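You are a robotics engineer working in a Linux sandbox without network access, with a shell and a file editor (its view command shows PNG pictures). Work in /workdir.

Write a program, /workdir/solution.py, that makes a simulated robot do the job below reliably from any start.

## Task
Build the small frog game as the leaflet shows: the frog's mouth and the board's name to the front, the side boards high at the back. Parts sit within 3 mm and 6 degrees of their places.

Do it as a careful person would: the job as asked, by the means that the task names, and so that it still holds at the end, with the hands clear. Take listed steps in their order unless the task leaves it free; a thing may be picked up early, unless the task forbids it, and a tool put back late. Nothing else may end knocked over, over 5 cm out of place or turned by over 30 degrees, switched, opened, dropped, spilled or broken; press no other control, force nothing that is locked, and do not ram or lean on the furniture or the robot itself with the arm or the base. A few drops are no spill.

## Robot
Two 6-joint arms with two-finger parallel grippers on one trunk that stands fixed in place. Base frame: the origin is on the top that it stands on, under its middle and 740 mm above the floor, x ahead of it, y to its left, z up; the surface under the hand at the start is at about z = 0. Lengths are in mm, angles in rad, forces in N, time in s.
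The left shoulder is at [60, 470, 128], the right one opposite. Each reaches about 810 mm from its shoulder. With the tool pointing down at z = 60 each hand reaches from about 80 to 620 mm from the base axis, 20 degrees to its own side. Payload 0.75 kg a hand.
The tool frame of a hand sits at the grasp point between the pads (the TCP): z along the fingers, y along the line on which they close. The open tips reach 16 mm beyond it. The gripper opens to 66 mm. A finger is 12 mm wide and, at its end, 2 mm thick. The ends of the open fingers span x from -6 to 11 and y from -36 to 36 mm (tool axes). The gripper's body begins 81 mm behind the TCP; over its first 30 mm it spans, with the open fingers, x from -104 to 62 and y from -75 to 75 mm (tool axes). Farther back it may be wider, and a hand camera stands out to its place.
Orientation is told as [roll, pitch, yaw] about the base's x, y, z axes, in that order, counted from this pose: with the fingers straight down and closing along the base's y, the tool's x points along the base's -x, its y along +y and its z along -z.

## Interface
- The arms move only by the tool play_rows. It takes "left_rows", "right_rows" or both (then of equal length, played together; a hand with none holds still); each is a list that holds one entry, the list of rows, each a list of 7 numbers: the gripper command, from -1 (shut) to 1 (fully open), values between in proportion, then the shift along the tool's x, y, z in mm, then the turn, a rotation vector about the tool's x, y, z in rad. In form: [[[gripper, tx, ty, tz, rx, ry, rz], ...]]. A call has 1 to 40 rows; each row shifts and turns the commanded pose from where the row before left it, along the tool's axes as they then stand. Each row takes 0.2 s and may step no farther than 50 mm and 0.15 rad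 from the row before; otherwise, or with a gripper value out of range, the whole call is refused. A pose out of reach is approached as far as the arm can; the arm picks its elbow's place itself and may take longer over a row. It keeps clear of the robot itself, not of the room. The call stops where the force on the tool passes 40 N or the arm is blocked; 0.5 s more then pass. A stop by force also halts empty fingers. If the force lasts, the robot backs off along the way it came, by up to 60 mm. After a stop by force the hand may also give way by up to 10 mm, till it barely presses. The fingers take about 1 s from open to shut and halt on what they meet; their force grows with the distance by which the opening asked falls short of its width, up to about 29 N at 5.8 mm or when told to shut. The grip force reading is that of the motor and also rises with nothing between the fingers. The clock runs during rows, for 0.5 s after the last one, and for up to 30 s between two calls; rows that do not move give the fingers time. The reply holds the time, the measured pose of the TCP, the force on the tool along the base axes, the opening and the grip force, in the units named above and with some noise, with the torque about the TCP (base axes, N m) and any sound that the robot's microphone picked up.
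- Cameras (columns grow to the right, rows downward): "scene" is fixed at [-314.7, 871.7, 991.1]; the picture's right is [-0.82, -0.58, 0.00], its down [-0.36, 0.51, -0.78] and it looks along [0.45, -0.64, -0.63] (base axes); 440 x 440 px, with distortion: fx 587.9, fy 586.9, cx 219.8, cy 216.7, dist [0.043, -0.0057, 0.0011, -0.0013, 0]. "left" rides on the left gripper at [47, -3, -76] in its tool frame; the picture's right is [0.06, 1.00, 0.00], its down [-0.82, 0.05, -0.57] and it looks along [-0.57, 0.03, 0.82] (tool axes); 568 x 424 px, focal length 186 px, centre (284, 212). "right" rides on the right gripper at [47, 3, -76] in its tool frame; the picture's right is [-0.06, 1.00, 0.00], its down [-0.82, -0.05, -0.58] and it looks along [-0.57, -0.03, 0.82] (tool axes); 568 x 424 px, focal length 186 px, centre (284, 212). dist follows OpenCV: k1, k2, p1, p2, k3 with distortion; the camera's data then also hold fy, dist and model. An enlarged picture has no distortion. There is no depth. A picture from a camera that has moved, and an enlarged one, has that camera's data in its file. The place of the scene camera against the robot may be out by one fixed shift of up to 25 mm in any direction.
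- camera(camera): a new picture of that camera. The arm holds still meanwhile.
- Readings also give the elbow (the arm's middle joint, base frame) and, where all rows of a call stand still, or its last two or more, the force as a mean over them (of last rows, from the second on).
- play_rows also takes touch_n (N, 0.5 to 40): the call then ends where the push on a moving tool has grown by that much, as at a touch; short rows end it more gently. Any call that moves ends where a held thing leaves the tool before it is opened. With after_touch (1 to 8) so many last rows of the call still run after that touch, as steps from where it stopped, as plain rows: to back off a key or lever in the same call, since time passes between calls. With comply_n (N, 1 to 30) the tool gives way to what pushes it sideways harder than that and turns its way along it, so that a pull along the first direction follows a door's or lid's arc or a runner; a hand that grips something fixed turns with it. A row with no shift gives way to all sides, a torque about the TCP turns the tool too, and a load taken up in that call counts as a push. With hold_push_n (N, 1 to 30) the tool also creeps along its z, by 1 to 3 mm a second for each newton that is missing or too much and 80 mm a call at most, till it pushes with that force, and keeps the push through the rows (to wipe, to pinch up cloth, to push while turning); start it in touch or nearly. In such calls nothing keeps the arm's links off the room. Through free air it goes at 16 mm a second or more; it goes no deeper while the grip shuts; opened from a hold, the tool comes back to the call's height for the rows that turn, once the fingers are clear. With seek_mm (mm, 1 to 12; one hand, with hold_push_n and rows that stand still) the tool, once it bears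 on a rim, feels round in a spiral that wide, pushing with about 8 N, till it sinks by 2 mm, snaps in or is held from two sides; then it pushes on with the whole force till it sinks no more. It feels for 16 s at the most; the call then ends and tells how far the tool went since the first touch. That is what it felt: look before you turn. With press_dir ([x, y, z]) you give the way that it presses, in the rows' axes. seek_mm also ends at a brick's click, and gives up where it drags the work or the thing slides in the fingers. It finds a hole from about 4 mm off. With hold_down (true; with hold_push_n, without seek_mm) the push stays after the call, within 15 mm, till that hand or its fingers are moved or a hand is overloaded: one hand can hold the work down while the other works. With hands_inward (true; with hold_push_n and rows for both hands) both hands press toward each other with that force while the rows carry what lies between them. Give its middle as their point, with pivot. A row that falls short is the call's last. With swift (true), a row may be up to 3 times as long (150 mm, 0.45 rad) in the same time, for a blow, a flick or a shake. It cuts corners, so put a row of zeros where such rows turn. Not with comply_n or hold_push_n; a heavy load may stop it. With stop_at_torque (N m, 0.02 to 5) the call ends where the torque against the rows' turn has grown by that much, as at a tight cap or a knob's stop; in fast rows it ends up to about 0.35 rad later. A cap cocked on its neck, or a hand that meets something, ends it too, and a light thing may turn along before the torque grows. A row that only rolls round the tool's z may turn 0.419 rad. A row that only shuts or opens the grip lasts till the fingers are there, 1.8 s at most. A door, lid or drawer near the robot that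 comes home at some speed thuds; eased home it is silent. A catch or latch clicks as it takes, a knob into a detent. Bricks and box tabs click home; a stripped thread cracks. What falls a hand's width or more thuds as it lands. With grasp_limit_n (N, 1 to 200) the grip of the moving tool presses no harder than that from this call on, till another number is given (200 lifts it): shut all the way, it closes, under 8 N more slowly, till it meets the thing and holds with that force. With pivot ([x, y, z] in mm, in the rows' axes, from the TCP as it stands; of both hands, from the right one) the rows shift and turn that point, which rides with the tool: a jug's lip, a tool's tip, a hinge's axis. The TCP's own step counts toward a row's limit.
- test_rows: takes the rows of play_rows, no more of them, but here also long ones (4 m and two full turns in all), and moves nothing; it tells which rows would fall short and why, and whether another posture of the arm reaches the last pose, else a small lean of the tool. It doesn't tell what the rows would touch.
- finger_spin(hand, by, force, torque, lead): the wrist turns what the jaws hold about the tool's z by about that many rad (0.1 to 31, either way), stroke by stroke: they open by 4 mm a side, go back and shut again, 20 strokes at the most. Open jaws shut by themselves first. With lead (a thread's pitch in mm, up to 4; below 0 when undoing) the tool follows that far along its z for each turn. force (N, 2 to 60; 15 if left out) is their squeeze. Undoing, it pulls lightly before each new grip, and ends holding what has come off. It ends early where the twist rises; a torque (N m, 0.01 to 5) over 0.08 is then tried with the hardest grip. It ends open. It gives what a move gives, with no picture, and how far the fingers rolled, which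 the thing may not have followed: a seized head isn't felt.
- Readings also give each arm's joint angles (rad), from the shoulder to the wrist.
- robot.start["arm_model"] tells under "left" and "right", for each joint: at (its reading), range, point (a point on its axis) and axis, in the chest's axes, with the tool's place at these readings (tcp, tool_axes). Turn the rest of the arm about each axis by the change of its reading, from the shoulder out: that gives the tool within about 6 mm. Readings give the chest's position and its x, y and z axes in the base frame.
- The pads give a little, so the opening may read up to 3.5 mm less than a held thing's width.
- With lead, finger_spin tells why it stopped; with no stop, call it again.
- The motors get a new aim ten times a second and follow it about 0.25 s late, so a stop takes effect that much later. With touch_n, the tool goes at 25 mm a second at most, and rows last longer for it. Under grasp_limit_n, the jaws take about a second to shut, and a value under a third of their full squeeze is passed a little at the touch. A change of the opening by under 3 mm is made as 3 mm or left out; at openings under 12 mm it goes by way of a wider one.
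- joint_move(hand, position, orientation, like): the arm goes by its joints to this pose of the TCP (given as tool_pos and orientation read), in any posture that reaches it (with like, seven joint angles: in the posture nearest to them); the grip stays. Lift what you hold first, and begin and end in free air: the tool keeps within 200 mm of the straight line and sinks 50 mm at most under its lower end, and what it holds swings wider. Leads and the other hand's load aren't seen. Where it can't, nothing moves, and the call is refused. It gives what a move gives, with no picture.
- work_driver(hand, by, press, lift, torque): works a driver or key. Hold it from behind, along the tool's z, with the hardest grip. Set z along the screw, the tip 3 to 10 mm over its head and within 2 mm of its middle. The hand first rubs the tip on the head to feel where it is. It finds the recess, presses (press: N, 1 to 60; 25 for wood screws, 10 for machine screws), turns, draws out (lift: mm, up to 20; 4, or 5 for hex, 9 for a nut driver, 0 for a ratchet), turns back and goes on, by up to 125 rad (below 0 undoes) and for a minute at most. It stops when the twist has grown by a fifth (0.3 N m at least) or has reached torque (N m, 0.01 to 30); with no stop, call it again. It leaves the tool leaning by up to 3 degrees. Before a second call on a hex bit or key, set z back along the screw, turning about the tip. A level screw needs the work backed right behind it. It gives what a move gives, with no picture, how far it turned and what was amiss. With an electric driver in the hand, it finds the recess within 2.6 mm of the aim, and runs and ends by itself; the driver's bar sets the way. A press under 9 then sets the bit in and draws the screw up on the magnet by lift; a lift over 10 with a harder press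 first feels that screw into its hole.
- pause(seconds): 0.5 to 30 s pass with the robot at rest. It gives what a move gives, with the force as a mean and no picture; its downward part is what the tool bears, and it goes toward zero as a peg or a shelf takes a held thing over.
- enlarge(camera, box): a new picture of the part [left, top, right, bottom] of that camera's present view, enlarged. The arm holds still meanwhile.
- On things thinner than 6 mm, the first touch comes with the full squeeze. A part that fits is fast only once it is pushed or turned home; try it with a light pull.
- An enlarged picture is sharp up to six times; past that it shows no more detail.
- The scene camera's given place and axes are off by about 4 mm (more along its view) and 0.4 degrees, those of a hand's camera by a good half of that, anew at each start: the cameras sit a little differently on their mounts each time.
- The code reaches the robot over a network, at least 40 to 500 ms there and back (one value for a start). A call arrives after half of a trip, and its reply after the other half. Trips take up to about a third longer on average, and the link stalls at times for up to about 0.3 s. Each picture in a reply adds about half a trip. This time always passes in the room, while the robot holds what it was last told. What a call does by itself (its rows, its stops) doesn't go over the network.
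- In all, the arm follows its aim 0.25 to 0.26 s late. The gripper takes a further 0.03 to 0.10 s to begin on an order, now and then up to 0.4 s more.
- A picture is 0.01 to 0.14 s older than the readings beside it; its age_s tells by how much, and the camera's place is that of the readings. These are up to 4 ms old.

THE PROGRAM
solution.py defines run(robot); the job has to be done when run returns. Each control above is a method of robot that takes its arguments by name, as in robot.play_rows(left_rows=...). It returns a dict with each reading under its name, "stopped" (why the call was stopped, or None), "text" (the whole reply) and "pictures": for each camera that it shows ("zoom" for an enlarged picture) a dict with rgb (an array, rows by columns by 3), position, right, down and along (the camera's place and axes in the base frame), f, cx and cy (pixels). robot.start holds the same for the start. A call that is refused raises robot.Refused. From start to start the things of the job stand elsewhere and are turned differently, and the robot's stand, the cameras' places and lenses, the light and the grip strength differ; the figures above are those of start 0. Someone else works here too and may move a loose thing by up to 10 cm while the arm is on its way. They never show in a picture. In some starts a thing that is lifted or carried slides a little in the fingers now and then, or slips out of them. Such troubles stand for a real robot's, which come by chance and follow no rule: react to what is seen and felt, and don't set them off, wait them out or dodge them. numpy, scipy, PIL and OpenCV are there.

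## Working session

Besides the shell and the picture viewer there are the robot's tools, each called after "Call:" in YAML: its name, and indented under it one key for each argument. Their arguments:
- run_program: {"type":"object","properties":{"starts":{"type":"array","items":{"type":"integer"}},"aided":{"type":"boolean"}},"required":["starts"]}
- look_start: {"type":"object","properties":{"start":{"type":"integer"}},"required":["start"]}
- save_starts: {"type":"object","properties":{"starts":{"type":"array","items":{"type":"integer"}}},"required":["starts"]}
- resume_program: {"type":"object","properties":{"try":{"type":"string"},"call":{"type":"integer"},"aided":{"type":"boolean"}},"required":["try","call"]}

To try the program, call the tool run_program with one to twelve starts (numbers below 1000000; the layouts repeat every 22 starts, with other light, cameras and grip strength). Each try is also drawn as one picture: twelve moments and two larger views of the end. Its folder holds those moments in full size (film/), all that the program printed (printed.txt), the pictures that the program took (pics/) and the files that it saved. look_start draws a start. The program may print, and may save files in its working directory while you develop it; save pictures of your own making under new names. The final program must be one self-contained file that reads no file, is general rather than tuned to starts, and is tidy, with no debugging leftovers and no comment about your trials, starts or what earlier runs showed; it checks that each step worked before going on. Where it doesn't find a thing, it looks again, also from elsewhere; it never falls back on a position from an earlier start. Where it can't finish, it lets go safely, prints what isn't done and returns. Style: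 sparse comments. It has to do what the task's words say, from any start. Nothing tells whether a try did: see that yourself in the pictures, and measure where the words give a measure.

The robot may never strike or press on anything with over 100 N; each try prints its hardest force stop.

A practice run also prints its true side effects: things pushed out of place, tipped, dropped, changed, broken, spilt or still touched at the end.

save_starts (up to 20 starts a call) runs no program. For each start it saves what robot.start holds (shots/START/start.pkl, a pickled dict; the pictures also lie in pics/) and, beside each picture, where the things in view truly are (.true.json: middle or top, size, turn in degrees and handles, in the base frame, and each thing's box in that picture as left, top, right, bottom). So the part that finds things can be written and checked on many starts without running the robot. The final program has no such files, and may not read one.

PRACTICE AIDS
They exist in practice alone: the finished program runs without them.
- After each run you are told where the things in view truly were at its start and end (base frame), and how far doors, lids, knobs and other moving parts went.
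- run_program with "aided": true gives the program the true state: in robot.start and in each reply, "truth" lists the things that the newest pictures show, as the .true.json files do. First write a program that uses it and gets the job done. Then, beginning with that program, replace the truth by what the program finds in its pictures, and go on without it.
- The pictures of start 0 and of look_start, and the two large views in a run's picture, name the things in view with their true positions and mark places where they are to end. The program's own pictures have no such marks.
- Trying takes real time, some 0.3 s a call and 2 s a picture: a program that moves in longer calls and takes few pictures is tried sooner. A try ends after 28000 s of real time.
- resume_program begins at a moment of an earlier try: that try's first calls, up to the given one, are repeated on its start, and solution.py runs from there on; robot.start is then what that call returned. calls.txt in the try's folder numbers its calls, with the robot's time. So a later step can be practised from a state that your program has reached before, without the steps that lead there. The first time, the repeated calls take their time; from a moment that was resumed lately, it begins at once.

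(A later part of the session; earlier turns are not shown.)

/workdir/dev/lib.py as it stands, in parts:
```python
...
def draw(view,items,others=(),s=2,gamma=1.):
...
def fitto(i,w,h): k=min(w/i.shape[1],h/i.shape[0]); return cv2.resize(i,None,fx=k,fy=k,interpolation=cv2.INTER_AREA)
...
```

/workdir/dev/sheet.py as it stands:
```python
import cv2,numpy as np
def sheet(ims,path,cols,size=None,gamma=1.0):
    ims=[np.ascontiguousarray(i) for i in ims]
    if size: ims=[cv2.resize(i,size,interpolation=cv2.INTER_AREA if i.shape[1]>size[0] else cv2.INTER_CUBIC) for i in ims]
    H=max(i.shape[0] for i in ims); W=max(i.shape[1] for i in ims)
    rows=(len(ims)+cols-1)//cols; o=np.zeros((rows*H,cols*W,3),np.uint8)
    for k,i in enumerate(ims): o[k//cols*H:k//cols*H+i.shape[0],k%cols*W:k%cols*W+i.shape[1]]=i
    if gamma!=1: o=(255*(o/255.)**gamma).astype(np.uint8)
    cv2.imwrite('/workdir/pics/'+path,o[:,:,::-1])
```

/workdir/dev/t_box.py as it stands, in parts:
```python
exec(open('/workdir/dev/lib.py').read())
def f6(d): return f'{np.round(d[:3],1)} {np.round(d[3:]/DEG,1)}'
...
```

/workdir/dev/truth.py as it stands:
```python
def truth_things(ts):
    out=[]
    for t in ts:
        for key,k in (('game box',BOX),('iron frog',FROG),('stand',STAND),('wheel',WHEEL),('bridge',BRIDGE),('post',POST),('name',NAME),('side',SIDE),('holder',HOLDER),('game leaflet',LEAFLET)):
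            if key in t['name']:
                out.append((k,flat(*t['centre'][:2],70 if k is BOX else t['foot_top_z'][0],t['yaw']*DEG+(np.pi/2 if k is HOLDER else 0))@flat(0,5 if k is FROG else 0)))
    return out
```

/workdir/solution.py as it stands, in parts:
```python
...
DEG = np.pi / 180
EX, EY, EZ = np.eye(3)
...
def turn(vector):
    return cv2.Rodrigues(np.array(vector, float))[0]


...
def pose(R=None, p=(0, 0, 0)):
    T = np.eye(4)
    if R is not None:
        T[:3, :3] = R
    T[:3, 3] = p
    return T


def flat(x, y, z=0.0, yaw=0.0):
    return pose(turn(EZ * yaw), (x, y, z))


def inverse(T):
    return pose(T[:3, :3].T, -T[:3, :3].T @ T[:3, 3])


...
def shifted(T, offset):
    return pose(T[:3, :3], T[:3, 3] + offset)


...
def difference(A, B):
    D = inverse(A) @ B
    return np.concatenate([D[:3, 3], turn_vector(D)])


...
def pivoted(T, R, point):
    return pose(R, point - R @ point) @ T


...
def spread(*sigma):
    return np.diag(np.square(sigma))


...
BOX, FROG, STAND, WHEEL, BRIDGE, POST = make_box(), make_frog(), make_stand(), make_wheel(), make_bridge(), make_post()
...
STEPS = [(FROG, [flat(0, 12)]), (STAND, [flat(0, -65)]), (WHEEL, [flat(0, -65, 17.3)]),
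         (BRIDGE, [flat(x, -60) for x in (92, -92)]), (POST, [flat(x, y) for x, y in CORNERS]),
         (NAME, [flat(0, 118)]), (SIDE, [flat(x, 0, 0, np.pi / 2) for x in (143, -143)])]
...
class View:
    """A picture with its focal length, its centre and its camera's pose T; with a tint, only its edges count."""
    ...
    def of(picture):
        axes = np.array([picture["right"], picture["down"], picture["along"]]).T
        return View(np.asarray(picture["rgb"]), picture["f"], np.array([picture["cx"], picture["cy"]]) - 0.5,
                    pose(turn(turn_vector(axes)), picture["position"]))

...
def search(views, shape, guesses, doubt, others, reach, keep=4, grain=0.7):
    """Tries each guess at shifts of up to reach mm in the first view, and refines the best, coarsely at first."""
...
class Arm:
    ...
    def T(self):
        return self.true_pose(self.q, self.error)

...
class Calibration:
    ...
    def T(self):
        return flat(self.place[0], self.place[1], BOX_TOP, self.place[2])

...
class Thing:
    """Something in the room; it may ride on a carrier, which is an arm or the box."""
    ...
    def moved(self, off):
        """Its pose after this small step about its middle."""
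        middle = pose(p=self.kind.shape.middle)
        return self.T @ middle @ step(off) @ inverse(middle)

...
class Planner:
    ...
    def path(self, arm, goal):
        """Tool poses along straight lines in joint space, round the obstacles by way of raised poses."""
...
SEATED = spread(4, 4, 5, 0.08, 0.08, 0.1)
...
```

Call:
run_program:
  starts: [134,136,137,138,139,141,145,146,148,149,152,153]

```text
start 134: the program ran to its end; ended at 1143 s after 518 calls; force stops 0; side effects: none; picture: runs/058_start134/film.png
truly, at the start (base frame, mm): frog game box middle [347.0, 50.0, 44.0], turned -91.0 degrees; grooved corner post middle [451.0, -190.0, 35.0], turned -124.0 degrees; grooved corner post middle [107.0, -227.0, 35.0], turned 47.0 degrees; grooved corner post middle [295.0, -276.0, 35.0], turned 41.0 degrees; grooved corner post middle [451.0, -267.0, 35.0], turned 22.0 degrees; green name board middle [299.0, 413.0, 60.0], turned -15.0 degrees; red side board middle [287.0, 366.0, 40.0], turned -15.0 degrees; red side board middle [275.0, 320.0, 40.0], turned -15.0 degrees; green iron frog middle [292.0, -178.0, 30.0], turned -77.0 degrees; black mill stand middle [334.0, -423.0, 22.0], turned 5.0 degrees; brass paddle wheel middle [172.0, -361.0, 15.0], turned 105.0 degrees; black iron bridge middle [386.0, -309.0, 19.0], turned -142.0 degrees; black iron bridge middle [142.0, -66.0, 19.0], turned 114.0 degrees; wooden board holder middle [287.0, 366.0, 10.0], turned -105.0 degrees; frog game leaflet middle [652.0, 120.0, 133.0], turned -87.0 degrees
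truly, at the end (base frame, mm): frog game box middle [347.0, 49.0, 44.0], turned -91.0 degrees; grooved corner post middle [466.0, 191.0, 105.0], turned 91.0 degrees; grooved corner post middle [230.0, 193.0, 105.0], turned 178.0 degrees; grooved corner post middle [463.0, -95.0, 105.0], turned 90.0 degrees; green name board middle [465.0, 48.0, 124.0], turned -91.0 degrees; red side board middle [344.0, -94.0, 104.0], turned -1.0 degrees; red side board middle [348.0, 191.0, 104.0], turned -1.0 degrees; green iron frog middle [354.0, 49.0, 100.0], turned -90.0 degrees; black mill stand middle [281.0, 49.0, 92.0], turned 89.0 degrees; brass paddle wheel middle [281.0, 51.0, 103.0], turned -91.0 degrees; black iron bridge middle [286.0, -43.0, 89.0], turned -90.0 degrees; black iron bridge middle [287.0, 142.0, 89.0], turned 90.0 degrees; wooden board holder middle [288.0, 371.0, 10.0], turned -104.0 degrees
stopped in row 8 (right hand): the held thing left the tool; the commanded pose is now the measured one
the paddle wheel has slipped out of the hand
the side board isn't where it was
the frog game is built

start 136: the program ran to its end; ended at 1258 s after 611 calls; force stops 0; side effects: none; picture: runs/058_start136/film.png
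truly, at the start (base frame, mm): frog game box middle [278.0, 29.0, 44.0], turned -176.0 degrees; grooved corner post middle [278.0, -348.0, 35.0], turned -50.0 degrees; grooved corner post middle [366.0, -203.0, 35.0], turned 77.0 degrees; grooved corner post middle [404.0, -451.0, 35.0], turned 139.0 degrees; grooved corner post middle [428.0, -170.0, 35.0], turned 176.0 degrees; green name board middle [391.0, 355.0, 60.0], turned -3.0 degrees; red side board middle [389.0, 307.0, 40.0], turned -3.0 degrees; red side board middle [386.0, 259.0, 40.0], turned -3.0 degrees; green iron frog middle [241.0, -248.0, 30.0], turned -115.0 degrees; black mill stand middle [378.0, -301.0, 22.0], turned -147.0 degrees; brass paddle wheel middle [531.0, -455.0, 15.0], turned -108.0 degrees; black iron bridge middle [275.0, -163.0, 19.0], turned -26.0 degrees; black iron bridge middle [215.0, -444.0, 19.0], turned -21.0 degrees; wooden board holder middle [389.0, 307.0, 10.0], turned -93.0 degrees
truly, at the end (base frame, mm): frog game box middle [277.0, 29.0, 44.0], turned -176.0 degrees; grooved corner post middle [411.0, 157.0, 105.0], turned 94.0 degrees; grooved corner post middle [125.0, 137.0, 105.0], turned -176.0 degrees; grooved corner post middle [142.0, -99.0, 105.0], turned -86.0 degrees; grooved corner post middle [427.0, -79.0, 105.0], turned -85.0 degrees; green name board middle [285.0, -89.0, 124.0], turned -176.0 degrees; red side board middle [134.0, 20.0, 104.0], turned -86.0 degrees; red side board middle [419.0, 39.0, 104.0], turned -86.0 degrees; green iron frog middle [277.0, 21.0, 100.0], turned -175.0 degrees; black mill stand middle [272.0, 94.0, 92.0], turned 4.0 degrees; brass paddle wheel middle [272.0, 95.0, 103.0], turned 4.0 degrees; black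 iron bridge middle [364.0, 95.0, 89.0], turned 4.0 degrees; black iron bridge middle [180.0, 82.0, 89.0], turned -176.0 degrees; wooden board holder middle [389.0, 310.0, 10.0], turned -93.0 degrees
the frog game is built

start 137: the program ran to its end; ended at 1469 s after 611 calls; force stops 0; side effects: none; picture: runs/058_start137/film.png
truly, at the start (base frame, mm): frog game box middle [301.0, -15.0, 44.0], turned -91.0 degrees; grooved corner post middle [315.0, -252.0, 35.0], turned -70.0 degrees; grooved corner post middle [32.0, -98.0, 35.0], turned -166.0 degrees; grooved corner post middle [414.0, -242.0, 35.0], turned -93.0 degrees; grooved corner post middle [486.0, -233.0, 35.0], turned 150.0 degrees; green name board middle [183.0, 316.0, 60.0], turned 10.0 degrees; red side board middle [191.0, 269.0, 40.0], turned 10.0 degrees; red side board middle [200.0, 222.0, 40.0], turned 10.0 degrees; green iron frog middle [228.0, -247.0, 30.0], turned -109.0 degrees; black mill stand middle [266.0, -455.0, 22.0], turned -83.0 degrees; brass paddle wheel middle [162.0, -347.0, 15.0], turned -66.0 degrees; black iron bridge middle [100.0, -95.0, 19.0], turned -15.0 degrees; black iron bridge middle [349.0, -378.0, 19.0], turned -114.0 degrees; frog game leaflet middle [584.0, 43.0, 133.0], turned -95.0 degrees; wooden board holder middle [191.0, 269.0, 10.0], turned -80.0 degrees
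truly, at the end (base frame, mm): frog game box middle [301.0, -15.0, 44.0], turned -91.0 degrees; grooved corner post middle [185.0, 130.0, 105.0], turned -91.0 degrees; grooved corner post middle [181.0, -156.0, 105.0], turned 90.0 degrees; grooved corner post middle [421.0, 126.0, 105.0], turned -92.0 degrees; grooved corner post middle [417.0, -159.0, 105.0], turned 89.0 degrees; green name board middle [419.0, -17.0, 124.0], turned -91.0 degrees; red side board middle [302.0, 128.0, 104.0], turned -1.0 degrees; red side board middle [300.0, -157.0, 104.0], turned -1.0 degrees; green iron frog middle [309.0, -15.0, 100.0], turned -91.0 degrees; black mill stand middle [235.0, -13.0, 92.0], turned -90.0 degrees; brass paddle wheel middle [235.0, -14.0, 103.0], turned 90.0 degrees; black iron bridge middle [239.0, -106.0, 89.0], turned 88.0 degrees; black iron bridge middle [243.0, 77.0, 89.0], turned 89.0 degrees; wooden board holder middle [191.0, 270.0, 10.0], turned -79.0 degrees
the frog won't go in
the bridge has shifted in the hand
stopped in row 7 (left hand): the held thing left the tool; the commanded pose is now the measured one
the post has slipped out of the hand
the post has shifted in the hand
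stopped in row 8 (right hand): the held thing left the tool; the commanded pose is now the measured one
the post has slipped out of the hand
the post has moved
the frog game is built

start 138: the program ran to its end; ended at 1187 s after 500 calls; force stops 0; side effects: none; picture: runs/058_start138/film.png
truly, at the start (base frame, mm): frog game box middle [265.0, -6.0, 44.0], turned 17.0 degrees; grooved corner post middle [396.0, -238.0, 35.0], turned -148.0 degrees; grooved corner post middle [449.0, -216.0, 35.0], turned 76.0 degrees; grooved corner post middle [508.0, -219.0, 35.0], turned 49.0 degrees; grooved corner post middle [456.0, -283.0, 35.0], turned -76.0 degrees; green name board middle [335.0, 354.0, 60.0], turned 8.0 degrees; red side board middle [341.0, 307.0, 40.0], turned 8.0 degrees; red side board middle [348.0, 259.0, 40.0], turned 8.0 degrees; green iron frog middle [244.0, -264.0, 30.0], turned -86.0 degrees; black mill stand middle [318.0, -245.0, 22.0], turned -90.0 degrees; brass paddle wheel middle [140.0, -281.0, 15.0], turned 76.0 degrees; black iron bridge middle [348.0, -458.0, 19.0], turned -132.0 degrees; black iron bridge middle [517.0, -352.0, 19.0], turned -167.0 degrees; frog game leaflet middle [605.0, 47.0, 133.0], turned -82.0 degrees; wooden board holder middle [341.0, 307.0, 10.0], turned -82.0 degrees
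truly, at the end (base frame, mm): frog game box middle [265.0, -6.0, 44.0], turned 17.0 degrees; grooved corner post middle [367.0, 148.0, 105.0], turned -163.0 degrees; grooved corner post middle [435.0, -78.0, 105.0], turned -163.0 degrees; grooved corner post middle [162.0, -161.0, 105.0], turned 17.0 degrees; grooved corner post middle [94.0, 65.0, 105.0], turned 107.0 degrees; green name board middle [231.0, 106.0, 124.0], turned 17.0 degrees; red side board middle [128.0, -49.0, 104.0], turned 107.0 degrees; red side board middle [401.0, 34.0, 104.0], turned 107.0 degrees; green iron frog middle [262.0, 2.0, 100.0], turned 17.0 degrees; black mill stand middle [283.0, -69.0, 92.0], turned -163.0 degrees; brass paddle wheel middle [284.0, -69.0, 103.0], turned -163.0 degrees; black iron bridge middle [370.0, -36.0, 89.0], turned 17.0 degrees; black iron bridge middle [194.0, -90.0, 89.0], turned -163.0 degrees; wooden board holder middle [341.0, 306.0, 10.0], turned -82.0 degrees
the frog game is built

start 139: the program ran to its end; ended at 1455 s after 666 calls; force stops 0; side effects: none; picture: runs/058_start139/film.png
truly, at the start (base frame, mm): frog game box middle [353.0, 24.0, 44.0], turned -87.0 degrees; grooved corner post middle [451.0, -321.0, 35.0], turned 170.0 degrees; grooved corner post middle [344.0, -472.0, 35.0], turned -29.0 degrees; grooved corner post middle [381.0, -361.0, 35.0], turned -52.0 degrees; grooved corner post middle [363.0, -237.0, 35.0], turned 117.0 degrees; green name board middle [277.0, 363.0, 60.0], turned 7.0 degrees; red side board middle [283.0, 315.0, 40.0], turned 7.0 degrees; red side board middle [289.0, 268.0, 40.0], turned 7.0 degrees; green iron frog middle [238.0, -203.0, 30.0], turned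 147.0 degrees; black mill stand middle [269.0, -336.0, 22.0], turned -31.0 degrees; brass paddle wheel middle [596.0, -335.0, 15.0], turned 2.0 degrees; black iron bridge middle [437.0, -230.0, 19.0], turned 155.0 degrees; black iron bridge middle [67.0, -239.0, 19.0], turned 115.0 degrees; wooden board holder middle [283.0, 315.0, 10.0], turned -83.0 degrees; frog game leaflet middle [645.0, 102.0, 133.0], turned -91.0 degrees
truly, at the end (base frame, mm): frog game box middle [353.0, 24.0, 44.0], turned -87.0 degrees; grooved corner post middle [242.0, -124.0, 105.0], turned 2.0 degrees; grooved corner post middle [465.0, 172.0, 105.0], turned 93.0 degrees; grooved corner post middle [229.0, 161.0, 105.0], turned 92.0 degrees; grooved corner post middle [478.0, -112.0, 105.0], turned 2.0 degrees; green name board middle [471.0, 30.0, 124.0], turned -87.0 degrees; red side board middle [360.0, -118.0, 104.0], turned 3.0 degrees; red side board middle [347.0, 166.0, 104.0], turned 3.0 degrees; green iron frog middle [361.0, 25.0, 100.0], turned -87.0 degrees; black mill stand middle [288.0, 21.0, 92.0], turned 93.0 degrees; brass paddle wheel middle [287.0, 21.0, 103.0], turned 93.0 degrees; black iron bridge middle [288.0, 114.0, 89.0], turned 93.0 degrees; black iron bridge middle [298.0, -71.0, 89.0], turned 92.0 degrees; wooden board holder middle [282.0, 318.0, 10.0], turned -83.0 degrees
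stopped in row 14 (right hand): the held thing left the tool; the commanded pose is now the measured one
the post has slipped out of the hand
the post has moved
the post has moved
the post has moved
the post has moved
the side board doesn't sit right
the frog game is built

start 141: the program ran to its end; ended at 1049 s after 481 calls; force stops 0; side effects: none; picture: runs/058_start141/film.png
truly, at the start (base frame, mm): frog game box middle [358.0, -19.0, 44.0], turned -92.0 degrees; grooved corner post middle [506.0, -255.0, 35.0], turned 160.0 degrees; grooved corner post middle [220.0, -390.0, 35.0], turned 109.0 degrees; grooved corner post middle [473.0, -461.0, 35.0], turned -27.0 degrees; grooved corner post middle [363.0, -224.0, 35.0], turned 123.0 degrees; green name board middle [373.0, 344.0, 60.0], turned -27.0 degrees; red side board middle [351.0, 301.0, 40.0], turned -27.0 degrees; red side board middle [329.0, 259.0, 40.0], turned -27.0 degrees; green iron frog middle [276.0, -283.0, 30.0], turned 101.0 degrees; black mill stand middle [123.0, -103.0, 22.0], turned 60.0 degrees; brass paddle wheel middle [427.0, -283.0, 15.0], turned 84.0 degrees; black iron bridge middle [530.0, -347.0, 19.0], turned 175.0 degrees; black iron bridge middle [388.0, -367.0, 19.0], turned -35.0 degrees; wooden board holder middle [351.0, 301.0, 10.0], turned -117.0 degrees; frog game leaflet middle [636.0, 15.0, 133.0], turned -83.0 degrees
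truly, at the end (base frame, mm): frog game box middle [358.0, -19.0, 44.0], turned -92.0 degrees; grooved corner post middle [473.0, -165.0, 105.0], turned -92.0 degrees; grooved corner post middle [236.0, -159.0, 105.0], turned 92.0 degrees; grooved corner post middle [480.0, 120.0, 105.0], turned -179.0 degrees; grooved corner post middle [244.0, 127.0, 105.0], turned 88.0 degrees; green name board middle [477.0, -23.0, 124.0], turned -92.0 degrees; red side board middle [356.0, -162.0, 104.0], turned -2.0 degrees; red side board middle [363.0, 123.0, 104.0], turned -2.0 degrees; green iron frog middle [367.0, -20.0, 100.0], turned -91.0 degrees; black mill stand middle [294.0, -18.0, 92.0], turned -92.0 degrees; brass paddle wheel middle [293.0, -19.0, 103.0], turned 88.0 degrees; black iron bridge middle [296.0, -110.0, 89.0], turned -92.0 degrees; black iron bridge middle [301.0, 75.0, 89.0], turned -91.0 degrees; wooden board holder middle [351.0, 302.0, 10.0], turned -118.0 degrees
the frog game is built

start 145: the program ran to its end; ended at 1317 s after 515 calls; force stops 0; side effects: none; picture: runs/058_start145/film.png
truly, at the start (base frame, mm): frog game box middle [355.0, 12.0, 44.0], turned -92.0 degrees; grooved corner post middle [228.0, -310.0, 35.0], turned -127.0 degrees; grooved corner post middle [444.0, -277.0, 35.0], turned 171.0 degrees; grooved corner post middle [426.0, -185.0, 35.0], turned 110.0 degrees; grooved corner post middle [472.0, -357.0, 35.0], turned 38.0 degrees; green name board middle [365.0, 352.0, 60.0], turned -9.0 degrees; red side board middle [358.0, 305.0, 40.0], turned -9.0 degrees; red side board middle [350.0, 257.0, 40.0], turned -9.0 degrees; green iron frog middle [175.0, -220.0, 30.0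], turned 74.0 degrees; black mill stand middle [316.0, -227.0, 22.0], turned -74.0 degrees; brass paddle wheel middle [552.0, -400.0, 15.0], turned -65.0 degrees; black iron bridge middle [105.0, 16.0, 19.0], turned -80.0 degrees; black iron bridge middle [235.0, -413.0, 19.0], turned -107.0 degrees; wooden board holder middle [358.0, 305.0, 10.0], turned -99.0 degrees; frog game leaflet middle [619.0, -37.0, 133.0], turned -89.0 degrees
truly, at the end (base frame, mm): frog game box middle [355.0, 12.0, 44.0], turned -92.0 degrees; grooved corner post middle [469.0, -135.0, 105.0], turned -92.0 degrees; grooved corner post middle [478.0, 151.0, 105.0], turned -93.0 degrees; grooved corner post middle [233.0, -127.0, 105.0], turned 1.0 degrees; grooved corner post middle [242.0, 158.0, 105.0], turned 179.0 degrees; green name board middle [473.0, 8.0, 124.0], turned -92.0 degrees; red side board middle [352.0, -130.0, 104.0], turned -2.0 degrees; red side board middle [360.0, 154.0, 104.0], turned -2.0 degrees; green iron frog middle [364.0, 12.0, 100.0], turned -92.0 degrees; black mill stand middle [289.0, 14.0, 92.0], turned -92.0 degrees; brass paddle wheel middle [289.0, 14.0, 103.0], turned -92.0 degrees; black iron bridge middle [298.0, 105.0, 89.0], turned -92.0 degrees; black iron bridge middle [292.0, -78.0, 89.0], turned 88.0 degrees; wooden board holder middle [358.0, 305.0, 10.0], turned -99.0 degrees
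the frog game is built

start 146: the program ran to its end; ended at 1387 s after 636 calls; force stops 0; side effects: none; picture: runs/058_start146/film.png
truly, at the start (base frame, mm): frog game box middle [318.0, 60.0, 44.0], turned 87.0 degrees; grooved corner post middle [93.0, -250.0, 35.0], turned 23.0 degrees; grooved corner post middle [356.0, -257.0, 35.0], turned 144.0 degrees; grooved corner post middle [356.0, -422.0, 35.0], turned 117.0 degrees; grooved corner post middle [101.0, -167.0, 35.0], turned 63.0 degrees; green name board middle [361.0, 398.0, 60.0], turned 2.0 degrees; red side board middle [362.0, 350.0, 40.0], turned 2.0 degrees; red side board middle [364.0, 302.0, 40.0], turned 2.0 degrees; green iron frog middle [231.0, -196.0, 30.0], turned -92.0 degrees; black mill stand middle [256.0, -410.0, 22.0], turned 78.0 degrees; brass paddle wheel middle [335.0, -349.0, 15.0], turned -62.0 degrees; black iron bridge middle [255.0, -300.0, 19.0], turned -118.0 degrees; black iron bridge middle [449.0, -233.0, 19.0], turned 79.0 degrees; frog game leaflet middle [637.0, 156.0, 133.0], turned -97.0 degrees; wooden board holder middle [362.0, 350.0, 10.0], turned -88.0 degrees
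truly, at the end (base frame, mm): frog game box middle [317.0, 59.0, 44.0], turned 87.0 degrees; grooved corner post middle [206.0, 207.0, 105.0], turned 178.0 degrees; grooved corner post middle [428.0, -90.0, 105.0], turned -4.0 degrees; grooved corner post middle [193.0, -79.0, 105.0], turned 179.0 degrees; grooved corner post middle [442.0, 196.0, 105.0], turned 85.0 degrees; green name board middle [199.0, 63.0, 124.0], turned 87.0 degrees; red side board middle [324.0, 202.0, 104.0], turned 178.0 degrees; red side board middle [310.0, -84.0, 104.0], turned 177.0 degrees; green iron frog middle [309.0, 59.0, 100.0], turned 87.0 degrees; black mill stand middle [383.0, 55.0, 92.0], turned -93.0 degrees; brass paddle wheel middle [383.0, 54.0, 103.0], turned -93.0 degrees; black iron bridge middle [382.0, 148.0, 89.0], turned -93.0 degrees; black iron bridge middle [373.0, -36.0, 89.0], turned 87.0 degrees; wooden board holder middle [362.0, 351.0, 10.0], turned -88.0 degrees
the frog game is built

start 148: the program ran to its end; ended at 1351 s after 543 calls; force stops 0; side effects: none; picture: runs/058_start148/film.png
truly, at the start (base frame, mm): frog game box middle [306.0, 82.0, 44.0], turned -5.0 degrees; grooved corner post middle [123.0, -127.0, 35.0], turned 104.0 degrees; grooved corner post middle [95.0, -205.0, 35.0], turned 171.0 degrees; grooved corner post middle [547.0, -264.0, 35.0], turned -164.0 degrees; grooved corner post middle [559.0, -203.0, 35.0], turned 133.0 degrees; green name board middle [350.0, 393.0, 60.0], turned -19.0 degrees; red side board middle [334.0, 347.0, 40.0], turned -19.0 degrees; red side board middle [319.0, 302.0, 40.0], turned -19.0 degrees; green iron frog middle [257.0, -134.0, 30.0], turned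 -171.0 degrees; black mill stand middle [395.0, -171.0, 22.0], turned -156.0 degrees; brass paddle wheel middle [389.0, -263.0, 15.0], turned 38.0 degrees; black iron bridge middle [115.0, -267.0, 19.0], turned -154.0 degrees; black iron bridge middle [320.0, -347.0, 19.0], turned 83.0 degrees; wooden board holder middle [334.0, 347.0, 10.0], turned -109.0 degrees; frog game leaflet middle [605.0, 65.0, 133.0], turned -90.0 degrees
truly, at the end (base frame, mm): frog game box middle [306.0, 82.0, 44.0], turned -5.0 degrees; grooved corner post middle [458.0, 187.0, 105.0], turned 85.0 degrees; grooved corner post middle [174.0, 213.0, 105.0], turned -95.0 degrees; grooved corner post middle [438.0, -48.0, 105.0], turned 175.0 degrees; grooved corner post middle [153.0, -23.0, 105.0], turned -96.0 degrees; green name board middle [317.0, 200.0, 124.0], turned -5.0 degrees; red side board middle [447.0, 71.0, 104.0], turned 85.0 degrees; red side board middle [164.0, 96.0, 104.0], turned 85.0 degrees; green iron frog middle [307.0, 91.0, 100.0], turned -5.0 degrees; black mill stand middle [300.0, 17.0, 92.0], turned -5.0 degrees; brass paddle wheel middle [298.0, 16.0, 103.0], turned 175.0 degrees; black iron bridge middle [209.0, 30.0, 89.0], turned -5.0 degrees; black iron bridge middle [393.0, 14.0, 89.0], turned 175.0 degrees; wooden board holder middle [334.0, 348.0, 10.0], turned -109.0 degrees
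seated but not straight: paddle wheel

start 149: the program ran to its end; ended at 1205 s after 577 calls; force stops 0; side effects: none; picture: runs/058_start149/film.png
truly, at the start (base frame, mm): frog game box middle [327.0, 29.0, 44.0], turned -172.0 degrees; grooved corner post middle [293.0, -449.0, 35.0], turned -138.0 degrees; grooved corner post middle [365.0, -211.0, 35.0], turned 17.0 degrees; grooved corner post middle [247.0, -163.0, 35.0], turned 159.0 degrees; grooved corner post middle [226.0, -309.0, 35.0], turned 135.0 degrees; green name board middle [345.0, 360.0, 60.0], turned -1.0 degrees; red side board middle [345.0, 312.0, 40.0], turned -1.0 degrees; red side board middle [344.0, 264.0, 40.0], turned -1.0 degrees; green iron frog middle [220.0, -239.0, 30.0], turned -1.0 degrees; black mill stand middle [349.0, -365.0, 22.0], turned 171.0 degrees; brass paddle wheel middle [369.0, -460.0, 15.0], turned -53.0 degrees; black iron bridge middle [502.0, -415.0, 19.0], turned -13.0 degrees; black iron bridge middle [114.0, -207.0, 19.0], turned -60.0 degrees; wooden board holder middle [345.0, 312.0, 10.0], turned -91.0 degrees; frog game leaflet middle [639.0, 51.0, 133.0], turned -89.0 degrees
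truly, at the end (base frame, mm): frog game box middle [327.0, 29.0, 44.0], turned -172.0 degrees; grooved corner post middle [484.0, -69.0, 105.0], turned 8.0 degrees; grooved corner post middle [452.0, 165.0, 105.0], turned -84.0 degrees; grooved corner post middle [201.0, -108.0, 105.0], turned -82.0 degrees; grooved corner post middle [169.0, 126.0, 105.0], turned 7.0 degrees; green name board middle [342.0, -88.0, 124.0], turned -172.0 degrees; red side board middle [184.0, 8.0, 104.0], turned -82.0 degrees; red side board middle [468.0, 47.0, 104.0], turned -82.0 degrees; green iron frog middle [328.0, 21.0, 100.0], turned -172.0 degrees; black mill stand middle [317.0, 94.0, 92.0], turned 8.0 degrees; brass paddle wheel middle [318.0, 95.0, 103.0], turned -172.0 degrees; black iron bridge middle [227.0, 76.0, 89.0], turned 9.0 degrees; black iron bridge middle [409.0, 101.0, 89.0], turned -172.0 degrees; wooden board holder middle [344.0, 312.0, 10.0], turned -90.0 degrees
the mill stand was missed
the mill stand isn't where it was
the bridge has shifted in the hand
the post has shifted in the hand
the frog game is built

start 152: the program ran to its end; ended at 1109 s after 490 calls; force stops 0; side effects: none; picture: runs/058_start152/film.png
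truly, at the start (base frame, mm): frog game box middle [327.0, 52.0, 44.0], turned 0.0 degrees; grooved corner post middle [446.0, -324.0, 35.0], turned 38.0 degrees; grooved corner post middle [336.0, -489.0, 35.0], turned -87.0 degrees; grooved corner post middle [86.0, -140.0, 35.0], turned 30.0 degrees; grooved corner post middle [432.0, -190.0, 35.0], turned 24.0 degrees; green name board middle [397.0, 349.0, 60.0], turned 4.0 degrees; red side board middle [401.0, 302.0, 40.0], turned 4.0 degrees; red side board middle [404.0, 254.0, 40.0], turned 4.0 degrees; green iron frog middle [230.0, -295.0, 30.0], turned -110.0 degrees; black mill stand middle [344.0, -226.0, 22.0], turned -119.0 degrees; brass paddle wheel middle [330.0, -372.0, 15.0], turned 82.0 degrees; black iron bridge middle [212.0, -141.0, 19.0], turned -136.0 degrees; black iron bridge middle [44.0, -290.0, 19.0], turned -133.0 degrees; wooden board holder middle [401.0, 302.0, 10.0], turned -86.0 degrees; frog game leaflet middle [642.0, 32.0, 133.0], turned -89.0 degrees
truly, at the end (base frame, mm): frog game box middle [327.0, 52.0, 44.0], turned 0.0 degrees; grooved corner post middle [183.0, -66.0, 105.0], turned 0.0 degrees; grooved corner post middle [184.0, 171.0, 105.0], turned 90.0 degrees; grooved corner post middle [470.0, 170.0, 105.0], turned 0.0 degrees; grooved corner post middle [470.0, -66.0, 105.0], turned 92.0 degrees; green name board middle [328.0, 170.0, 124.0], turned 0.0 degrees; red side board middle [469.0, 53.0, 104.0], turned 90.0 degrees; red side board middle [184.0, 51.0, 104.0], turned 90.0 degrees; green iron frog middle [328.0, 61.0, 100.0], turned 0.0 degrees; black mill stand middle [327.0, -14.0, 92.0], turned 0.0 degrees; brass paddle wheel middle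 [326.0, -14.0, 103.0], turned 180.0 degrees; black iron bridge middle [236.0, -7.0, 89.0], turned 180.0 degrees; black iron bridge middle [420.0, -8.0, 89.0], turned 0.0 degrees; wooden board holder middle [400.0, 302.0, 10.0], turned -86.0 degrees
the frog game is built

start 153: the program ran to its end; ended at 1241 s after 590 calls; force stops 1, the hardest at 40 N; side effects: none; picture: runs/058_start153/film.png
truly, at the start (base frame, mm): frog game box middle [361.0, -49.0, 44.0], turned -91.0 degrees; grooved corner post middle [151.0, -183.0, 35.0], turned -80.0 degrees; grooved corner post middle [227.0, -404.0, 35.0], turned 141.0 degrees; grooved corner post middle [441.0, -340.0, 35.0], turned 179.0 degrees; grooved corner post middle [419.0, -275.0, 35.0], turned 53.0 degrees; green name board middle [389.0, 255.0, 60.0], turned -11.0 degrees; red side board middle [381.0, 208.0, 40.0], turned -11.0 degrees; red side board middle [372.0, 161.0, 40.0], turned -11.0 degrees; green iron frog middle [218.0, -319.0, 30.0], turned 115.0 degrees; black mill stand middle [314.0, -292.0, 22.0], turned -84.0 degrees; brass paddle wheel middle [327.0, -468.0, 15.0], turned -83.0 degrees; black iron bridge middle [546.0, -425.0, 19.0], turned -142.0 degrees; black iron bridge middle [201.0, -511.0, 19.0], turned 157.0 degrees; wooden board holder middle [381.0, 208.0, 10.0], turned -101.0 degrees; frog game leaflet middle [612.0, -76.0, 133.0], turned -90.0 degrees
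truly, at the end (base frame, mm): frog game box middle [361.0, -49.0, 44.0], turned -91.0 degrees; grooved corner post middle [482.0, 91.0, 105.0], turned -87.0 degrees; grooved corner post middle [239.0, -189.0, 105.0], turned -2.0 degrees; grooved corner post middle [246.0, 96.0, 105.0], turned 178.0 degrees; grooved corner post middle [475.0, -195.0, 105.0], turned -91.0 degrees; green name board middle [479.0, -53.0, 124.0], turned -92.0 degrees; red side board middle [358.0, -192.0, 104.0], turned -1.0 degrees; red side board middle [363.0, 93.0, 104.0], turned -2.0 degrees; green iron frog middle [369.0, -49.0, 100.0], turned -92.0 degrees; black mill stand middle [295.0, -47.0, 92.0], turned 89.0 degrees; brass paddle wheel middle [294.0, -47.0, 103.0], turned -91.0 degrees; black iron bridge middle [303.0, 45.0, 89.0], turned -91.0 degrees; black iron bridge middle [298.0, -140.0, 89.0], turned -92.0 degrees
stopped in row 13 (right hand): the held thing left the tool; the commanded pose is now the measured one
the paddle wheel has slipped out of the hand
stopped in row 1 (right hand): the force on the tool passed its limit at 40 N (the readings are from after the stop); the commanded pose is now the measured one
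the side board doesn't sit right
the frog game is built
```

```bash
cd /workdir; cmp solution.py /tmp/final_v4.py && echo same; cat > /tmp/end58.txt <<'E'
frog game box middle [347.0, 49.0, 44.0], turned -91.0 degrees; grooved corner post middle [466.0, 191.0, 105.0], turned 91.0 degrees; grooved corner post middle [230.0, 193.0, 105.0], turned 178.0 degrees; grooved corner post middle [463.0, -95.0, 105.0], turned 90.0 degrees; green name board middle [465.0, 48.0, 124.0], turned -91.0 degrees; red side board middle [344.0, -94.0, 104.0], turned -1.0 degrees; red side board middle [348.0, 191.0, 104.0], turned -1.0 degrees; green iron frog middle [354.0, 49.0, 100.0], turned -90.0 degrees; black mill stand middle [281.0, 49.0, 92.0], turned 89.0 degrees; brass paddle wheel middle [281.0, 51.0, 103.0], turned -91.0 degrees; black iron bridge middle [286.0, -43.0, 89.0], turned -90.0 degrees; black iron bridge middle [287.0, 142.0, 89.0], turned 90.0 degrees
frog game box middle [277.0, 29.0, 44.0], turned -176.0 degrees; grooved corner post middle [411.0, 157.0, 105.0], turned 94.0 degrees; grooved corner post middle [125.0, 137.0, 105.0], turned -176.0 degrees; grooved corner post middle [142.0, -99.0, 105.0], turned -86.0 degrees; grooved corner post middle [427.0, -79.0, 105.0], turned -85.0 degrees; green name board middle [285.0, -89.0, 124.0], turned -176.0 degrees; red side board middle [134.0, 20.0, 104.0], turned -86.0 degrees; red side board middle [419.0, 39.0, 104.0], turned -86.0 degrees; green iron frog middle [277.0, 21.0, 100.0], turned -175.0 degrees; black mill stand middle [272.0, 94.0, 92.0], turned 4.0 degrees; brass paddle wheel middle [272.0, 95.0, 103.0], turned 4.0 degrees; black iron bridge middle [364.0, 95.0, 89.0], turned 4.0 degrees; black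 iron bridge middle [180.0, 82.0, 89.0], turned -176.0 degrees
frog game box middle [301.0, -15.0, 44.0], turned -91.0 degrees; grooved corner post middle [185.0, 130.0, 105.0], turned -91.0 degrees; grooved corner post middle [181.0, -156.0, 105.0], turned 90.0 degrees; grooved corner post middle [421.0, 126.0, 105.0], turned -92.0 degrees; grooved corner post middle [417.0, -159.0, 105.0], turned 89.0 degrees; green name board middle [419.0, -17.0, 124.0], turned -91.0 degrees; red side board middle [302.0, 128.0, 104.0], turned -1.0 degrees; red side board middle [300.0, -157.0, 104.0], turned -1.0 degrees; green iron frog middle [309.0, -15.0, 100.0], turned -91.0 degrees; black mill stand middle [235.0, -13.0, 92.0], turned -90.0 degrees; brass paddle wheel middle [235.0, -14.0, 103.0], turned 90.0 degrees; black iron bridge middle [239.0, -106.0, 89.0], turned 88.0 degrees; black iron bridge middle [243.0, 77.0, 89.0], turned 89.0 degrees
frog game box middle [265.0, -6.0, 44.0], turned 17.0 degrees; grooved corner post middle [367.0, 148.0, 105.0], turned -163.0 degrees; grooved corner post middle [435.0, -78.0, 105.0], turned -163.0 degrees; grooved corner post middle [162.0, -161.0, 105.0], turned 17.0 degrees; grooved corner post middle [94.0, 65.0, 105.0], turned 107.0 degrees; green name board middle [231.0, 106.0, 124.0], turned 17.0 degrees; red side board middle [128.0, -49.0, 104.0], turned 107.0 degrees; red side board middle [401.0, 34.0, 104.0], turned 107.0 degrees; green iron frog middle [262.0, 2.0, 100.0], turned 17.0 degrees; black mill stand middle [283.0, -69.0, 92.0], turned -163.0 degrees; brass paddle wheel middle [284.0, -69.0, 103.0], turned -163.0 degrees; black iron bridge middle [370.0, -36.0, 89.0], turned 17.0 degrees; black iron bridge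 middle [194.0, -90.0, 89.0], turned -163.0 degrees
frog game box middle [353.0, 24.0, 44.0], turned -87.0 degrees; grooved corner post middle [242.0, -124.0, 105.0], turned 2.0 degrees; grooved corner post middle [465.0, 172.0, 105.0], turned 93.0 degrees; grooved corner post middle [229.0, 161.0, 105.0], turned 92.0 degrees; grooved corner post middle [478.0, -112.0, 105.0], turned 2.0 degrees; green name board middle [471.0, 30.0, 124.0], turned -87.0 degrees; red side board middle [360.0, -118.0, 104.0], turned 3.0 degrees; red side board middle [347.0, 166.0, 104.0], turned 3.0 degrees; green iron frog middle [361.0, 25.0, 100.0], turned -87.0 degrees; black mill stand middle [288.0, 21.0, 92.0], turned 93.0 degrees; brass paddle wheel middle [287.0, 21.0, 103.0], turned 93.0 degrees; black iron bridge middle [288.0, 114.0, 89.0], turned 93.0 degrees; black iron bridge middle [298.0, -71.0, 89.0], turned 92.0 degrees
frog game box middle [358.0, -19.0, 44.0], turned -92.0 degrees; grooved corner post middle [473.0, -165.0, 105.0], turned -92.0 degrees; grooved corner post middle [236.0, -159.0, 105.0], turned 92.0 degrees; grooved corner post middle [480.0, 120.0, 105.0], turned -179.0 degrees; grooved corner post middle [244.0, 127.0, 105.0], turned 88.0 degrees; green name board middle [477.0, -23.0, 124.0], turned -92.0 degrees; red side board middle [356.0, -162.0, 104.0], turned -2.0 degrees; red side board middle [363.0, 123.0, 104.0], turned -2.0 degrees; green iron frog middle [367.0, -20.0, 100.0], turned -91.0 degrees; black mill stand middle [294.0, -18.0, 92.0], turned -92.0 degrees; brass paddle wheel middle [293.0, -19.0, 103.0], turned 88.0 degrees; black iron bridge middle [296.0, -110.0, 89.0], turned -92.0 degrees; black iron bridge middle [301.0,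 75.0, 89.0], turned -91.0 degrees
frog game box middle [355.0, 12.0, 44.0], turned -92.0 degrees; grooved corner post middle [469.0, -135.0, 105.0], turned -92.0 degrees; grooved corner post middle [478.0, 151.0, 105.0], turned -93.0 degrees; grooved corner post middle [233.0, -127.0, 105.0], turned 1.0 degrees; grooved corner post middle [242.0, 158.0, 105.0], turned 179.0 degrees; green name board middle [473.0, 8.0, 124.0], turned -92.0 degrees; red side board middle [352.0, -130.0, 104.0], turned -2.0 degrees; red side board middle [360.0, 154.0, 104.0], turned -2.0 degrees; green iron frog middle [364.0, 12.0, 100.0], turned -92.0 degrees; black mill stand middle [289.0, 14.0, 92.0], turned -92.0 degrees; brass paddle wheel middle [289.0, 14.0, 103.0], turned -92.0 degrees; black iron bridge middle [298.0, 105.0, 89.0], turned -92.0 degrees; black iron bridge middle [292.0, -78.0, 89.0], turned 88.0 degrees
frog game box middle [317.0, 59.0, 44.0], turned 87.0 degrees; grooved corner post middle [206.0, 207.0, 105.0], turned 178.0 degrees; grooved corner post middle [428.0, -90.0, 105.0], turned -4.0 degrees; grooved corner post middle [193.0, -79.0, 105.0], turned 179.0 degrees; grooved corner post middle [442.0, 196.0, 105.0], turned 85.0 degrees; green name board middle [199.0, 63.0, 124.0], turned 87.0 degrees; red side board middle [324.0, 202.0, 104.0], turned 178.0 degrees; red side board middle [310.0, -84.0, 104.0], turned 177.0 degrees; green iron frog middle [309.0, 59.0, 100.0], turned 87.0 degrees; black mill stand middle [383.0, 55.0, 92.0], turned -93.0 degrees; brass paddle wheel middle [383.0, 54.0, 103.0], turned -93.0 degrees; black iron bridge middle [382.0, 148.0, 89.0], turned -93.0 degrees; black iron bridge middle [373.0, -36.0, 89.0], turned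 87.0 degrees
frog game box middle [306.0, 82.0, 44.0], turned -5.0 degrees; grooved corner post middle [458.0, 187.0, 105.0], turned 85.0 degrees; grooved corner post middle [174.0, 213.0, 105.0], turned -95.0 degrees; grooved corner post middle [438.0, -48.0, 105.0], turned 175.0 degrees; grooved corner post middle [153.0, -23.0, 105.0], turned -96.0 degrees; green name board middle [317.0, 200.0, 124.0], turned -5.0 degrees; red side board middle [447.0, 71.0, 104.0], turned 85.0 degrees; red side board middle [164.0, 96.0, 104.0], turned 85.0 degrees; green iron frog middle [307.0, 91.0, 100.0], turned -5.0 degrees; black mill stand middle [300.0, 17.0, 92.0], turned -5.0 degrees; brass paddle wheel middle [298.0, 16.0, 103.0], turned 175.0 degrees; black iron bridge middle [209.0, 30.0, 89.0], turned -5.0 degrees; black iron bridge middle [393.0, 14.0, 89.0], turned 175.0 degrees
frog game box middle [327.0, 29.0, 44.0], turned -172.0 degrees; grooved corner post middle [484.0, -69.0, 105.0], turned 8.0 degrees; grooved corner post middle [452.0, 165.0, 105.0], turned -84.0 degrees; grooved corner post middle [201.0, -108.0, 105.0], turned -82.0 degrees; grooved corner post middle [169.0, 126.0, 105.0], turned 7.0 degrees; green name board middle [342.0, -88.0, 124.0], turned -172.0 degrees; red side board middle [184.0, 8.0, 104.0], turned -82.0 degrees; red side board middle [468.0, 47.0, 104.0], turned -82.0 degrees; green iron frog middle [328.0, 21.0, 100.0], turned -172.0 degrees; black mill stand middle [317.0, 94.0, 92.0], turned 8.0 degrees; brass paddle wheel middle [318.0, 95.0, 103.0], turned -172.0 degrees; black iron bridge middle [227.0, 76.0, 89.0], turned 9.0 degrees; black iron bridge middle [409.0, 101.0, 89.0], turned -172.0 degrees
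frog game box middle [327.0, 52.0, 44.0], turned 0.0 degrees; grooved corner post middle [183.0, -66.0, 105.0], turned 0.0 degrees; grooved corner post middle [184.0, 171.0, 105.0], turned 90.0 degrees; grooved corner post middle [470.0, 170.0, 105.0], turned 0.0 degrees; grooved corner post middle [470.0, -66.0, 105.0], turned 92.0 degrees; green name board middle [328.0, 170.0, 124.0], turned 0.0 degrees; red side board middle [469.0, 53.0, 104.0], turned 90.0 degrees; red side board middle [184.0, 51.0, 104.0], turned 90.0 degrees; green iron frog middle [328.0, 61.0, 100.0], turned 0.0 degrees; black mill stand middle [327.0, -14.0, 92.0], turned 0.0 degrees; brass paddle wheel middle [326.0, -14.0, 103.0], turned 180.0 degrees; black iron bridge middle [236.0, -7.0, 89.0], turned 180.0 degrees; black iron bridge middle [420.0, -8.0, 89.0], turned 0.0 degrees
frog game box middle [361.0, -49.0, 44.0], turned -91.0 degrees; grooved corner post middle [482.0, 91.0, 105.0], turned -87.0 degrees; grooved corner post middle [239.0, -189.0, 105.0], turned -2.0 degrees; grooved corner post middle [246.0, 96.0, 105.0], turned 178.0 degrees; grooved corner post middle [475.0, -195.0, 105.0], turned -91.0 degrees; green name board middle [479.0, -53.0, 124.0], turned -92.0 degrees; red side board middle [358.0, -192.0, 104.0], turned -1.0 degrees; red side board middle [363.0, 93.0, 104.0], turned -2.0 degrees; green iron frog middle [369.0, -49.0, 100.0], turned -92.0 degrees; black mill stand middle [295.0, -47.0, 92.0], turned 89.0 degrees; brass paddle wheel middle [294.0, -47.0, 103.0], turned -91.0 degrees; black iron bridge middle [303.0, 45.0, 89.0], turned -91.0 degrees; black iron bridge middle [298.0, -140.0, 89.0], turned -92.0 degrees
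E
python dev/check.py < /tmp/end58.txt | paste <(echo 134 136 137 138 139 141 145 146 148 149 152 153 | tr ' ' '\n') -
cat > /tmp/wheel58.py <<'P'
exec(open('/workdir/dev/lib.py').read())
import re,os
def load(f):
    d=json.load(open(f[:-3]+'json')); d['rgb']=cv2.imread(f)[...,::-1].copy(); return View.of(d)
ims=[]
for n,l in zip((134,136,137,138,139,141,145,146,148,149,152,153),open('/tmp/end58.txt')):
    c,y=re.search(r'box middle (\[.*?\]), turned (-?[\d.]+)',l).groups(); B=flat(*eval(c)[:2],70,float(y)*DEG)
    P=sorted(glob.glob(f'/workdir/runs/058_start{n}/pics/*.png'),key=lambda p:int(os.path.basename(p).split('_')[0]))
    w,z=load(P[-2]),load(P[-1]); parts=[(k,B@s) for k,ss in STEPS for s in ss]
    g=[pivoted(shifted(B,dz*EZ),turn(w.T[:3,2]*a),w.T[:3,3]) for a in (0,.04,-.04,.08,-.08) for dz in (0,8,-8)]
    f=search([w],BOX.shape,g,spread(20,20,20,.1,.1,.1),[[(k.bulk,T,1) for k,T in parts]],50,keep=8,grain=1.5)
    z.T=B@inverse(f.T)@z.T; t=Thing(WHEEL,parts[2][1]); oth=[(k.bulk,T,1) for k,T in parts if k is not WHEEL]; m=pose(p=WHEEL.shape.middle)
    fit=search([z],WHEEL.shape,[t.moved(np.eye(6)[3]*a) for a in np.arange(-.75,.8,.125)],SEATED*4,[oth],12,keep=9)
    d=difference(t.T@m,fit.T@m); print(n,'box %.2f wheel %.2f'%(f.share,fit.share),'shift',d[:3].round(1),'spin %.1f'%((d[3]/DEG+45)%90-45),flush=True)
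    im=np.ascontiguousarray(fitto(draw(z,[],s=1,gamma=.7),390,291)); cv2.putText(im,str(n),(4,20),0,.7,(255,255,255),2); ims.append(cv2.resize(im,(390,291)))
cv2.imwrite('/tmp/mont.png',np.vstack([np.hstack(ims[i:i+4]) for i in (0,4,8)])[...,::-1])
P
python /tmp/wheel58.py
```

```text
same
134	11 parts; worst shift post 1.8; yaw post 2; tilt post 0 | po1.8 po1.8 po1.2 na1.1 si0.5 si1.8 fr0.1 st1.5 wh1.3 br1.2 br1.6
136	12 parts; worst shift wheel 1.2; yaw post 1; tilt post 0 | po0.5 po1.1 po0.7 po0.9 na0.4 si1.0 si0.7 fr1.1 st0.5 wh1.2 br0.6 br1.1
137	12 parts; worst shift side 1.8; yaw post 1; tilt post 0 | po0.5 po0.5 po0.5 po1.2 na0.1 si1.5 si1.8 fr1.0 st1.3 wh1.0 br0.4 br1.1
138	12 parts; worst shift side 2.0; yaw post 0; tilt post 0 | po0.7 po1.6 po0.8 po0.3 na1.0 si1.2 si2.0 fr1.6 st1.3 wh0.8 br0.7 br0.6
139	12 parts; worst shift post 1.9; yaw post -1; tilt post 0 | po1.2 po1.9 po1.4 po0.7 na0.2 si0.9 si1.7 fr1.2 st0.4 wh1.2 br1.3 br0.1
141	12 parts; worst shift side 3.0; yaw post 4; tilt post 0 | po2.3 po1.5 po0.9 po1.5 na1.1 si3.0 si0.9 fr2.1 st1.6 wh2.3 br1.6 br0.3
145	12 parts; worst shift side 2.2; yaw post 3; tilt post 0 | po1.1 po0.2 po0.9 po1.0 na0.1 si2.2 si0.9 fr2.0 st1.1 wh1.1 br1.1 br0.2
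146	12 parts; worst shift name 2.2; yaw post 2; tilt post 0 | po1.2 po0.6 po1.9 po0.5 na2.2 si0.5 si0.5 fr1.1 st1.2 wh1.9 br0.4 br0.9
148	12 parts; worst shift wheel 2.6; yaw post -1; tilt post 0 | po0.7 po1.0 po0.2 po0.3 na0.8 si2.1 si1.6 fr2.1 st0.4 wh2.6 br0.3 br0.6
149	12 parts; worst shift side 2.0; yaw post -2; tilt post 0 | po1.5 po0.8 po0.9 po0.1 na1.4 si1.8 si2.0 fr1.1 st1.1 wh1.6 br0.7 br0.8
152	12 parts; worst shift frog 2.2; yaw post 2; tilt post 0 | po1.0 po1.0 po0.0 po0.0 na1.0 si1.4 si1.0 fr2.2 st1.0 wh1.4 br1.4 br1.0
153	12 parts; worst shift wheel 2.2; yaw post 4; tilt post 0 | po1.1 po1.8 po0.5 po1.8 na1.9 si0.5 si1.1 fr1.0 st1.3 wh2.2 br1.0 br1.4
134 box 0.62 wheel 0.93 shift [-1.3 -0.7  1.4] spin 3.3
136 box 0.84 wheel 0.80 shift [-0.2 -1.5 -1. ] spin 5.1
137 box 0.58 wheel 0.87 shift [ 0.6 -0.7  1.1] spin 1.9
138 box 0.88 wheel 0.89 shift [ 0.5 -1.3 -1.2] spin 1.6
139 box 0.69 wheel 0.82 shift [ 0.5 -0.5 -1. ] spin 0.9
141 box 0.61 wheel 0.83 shift [ 1.7 -0.2  1.2] spin 1.6
145 box 0.67 wheel 0.83 shift [-0.9 -1.5  0.1] spin 1.7
146 box 0.69 wheel 0.84 shift [-1.1 -1.7  4.3] spin 2.8
148 box 0.76 wheel 0.84 shift [-1.4 -0.  -0.4] spin 15.1
149 box 0.98 wheel 0.85 shift [-0.5 -1.1 -0.4] spin 2.7
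152 box 0.87 wheel 0.81 shift [-0.7 -0.4 -2. ] spin 3.3
153 box 0.59 wheel 0.90 shift [-0.6 -1.2  0.8] spin 2.6
```

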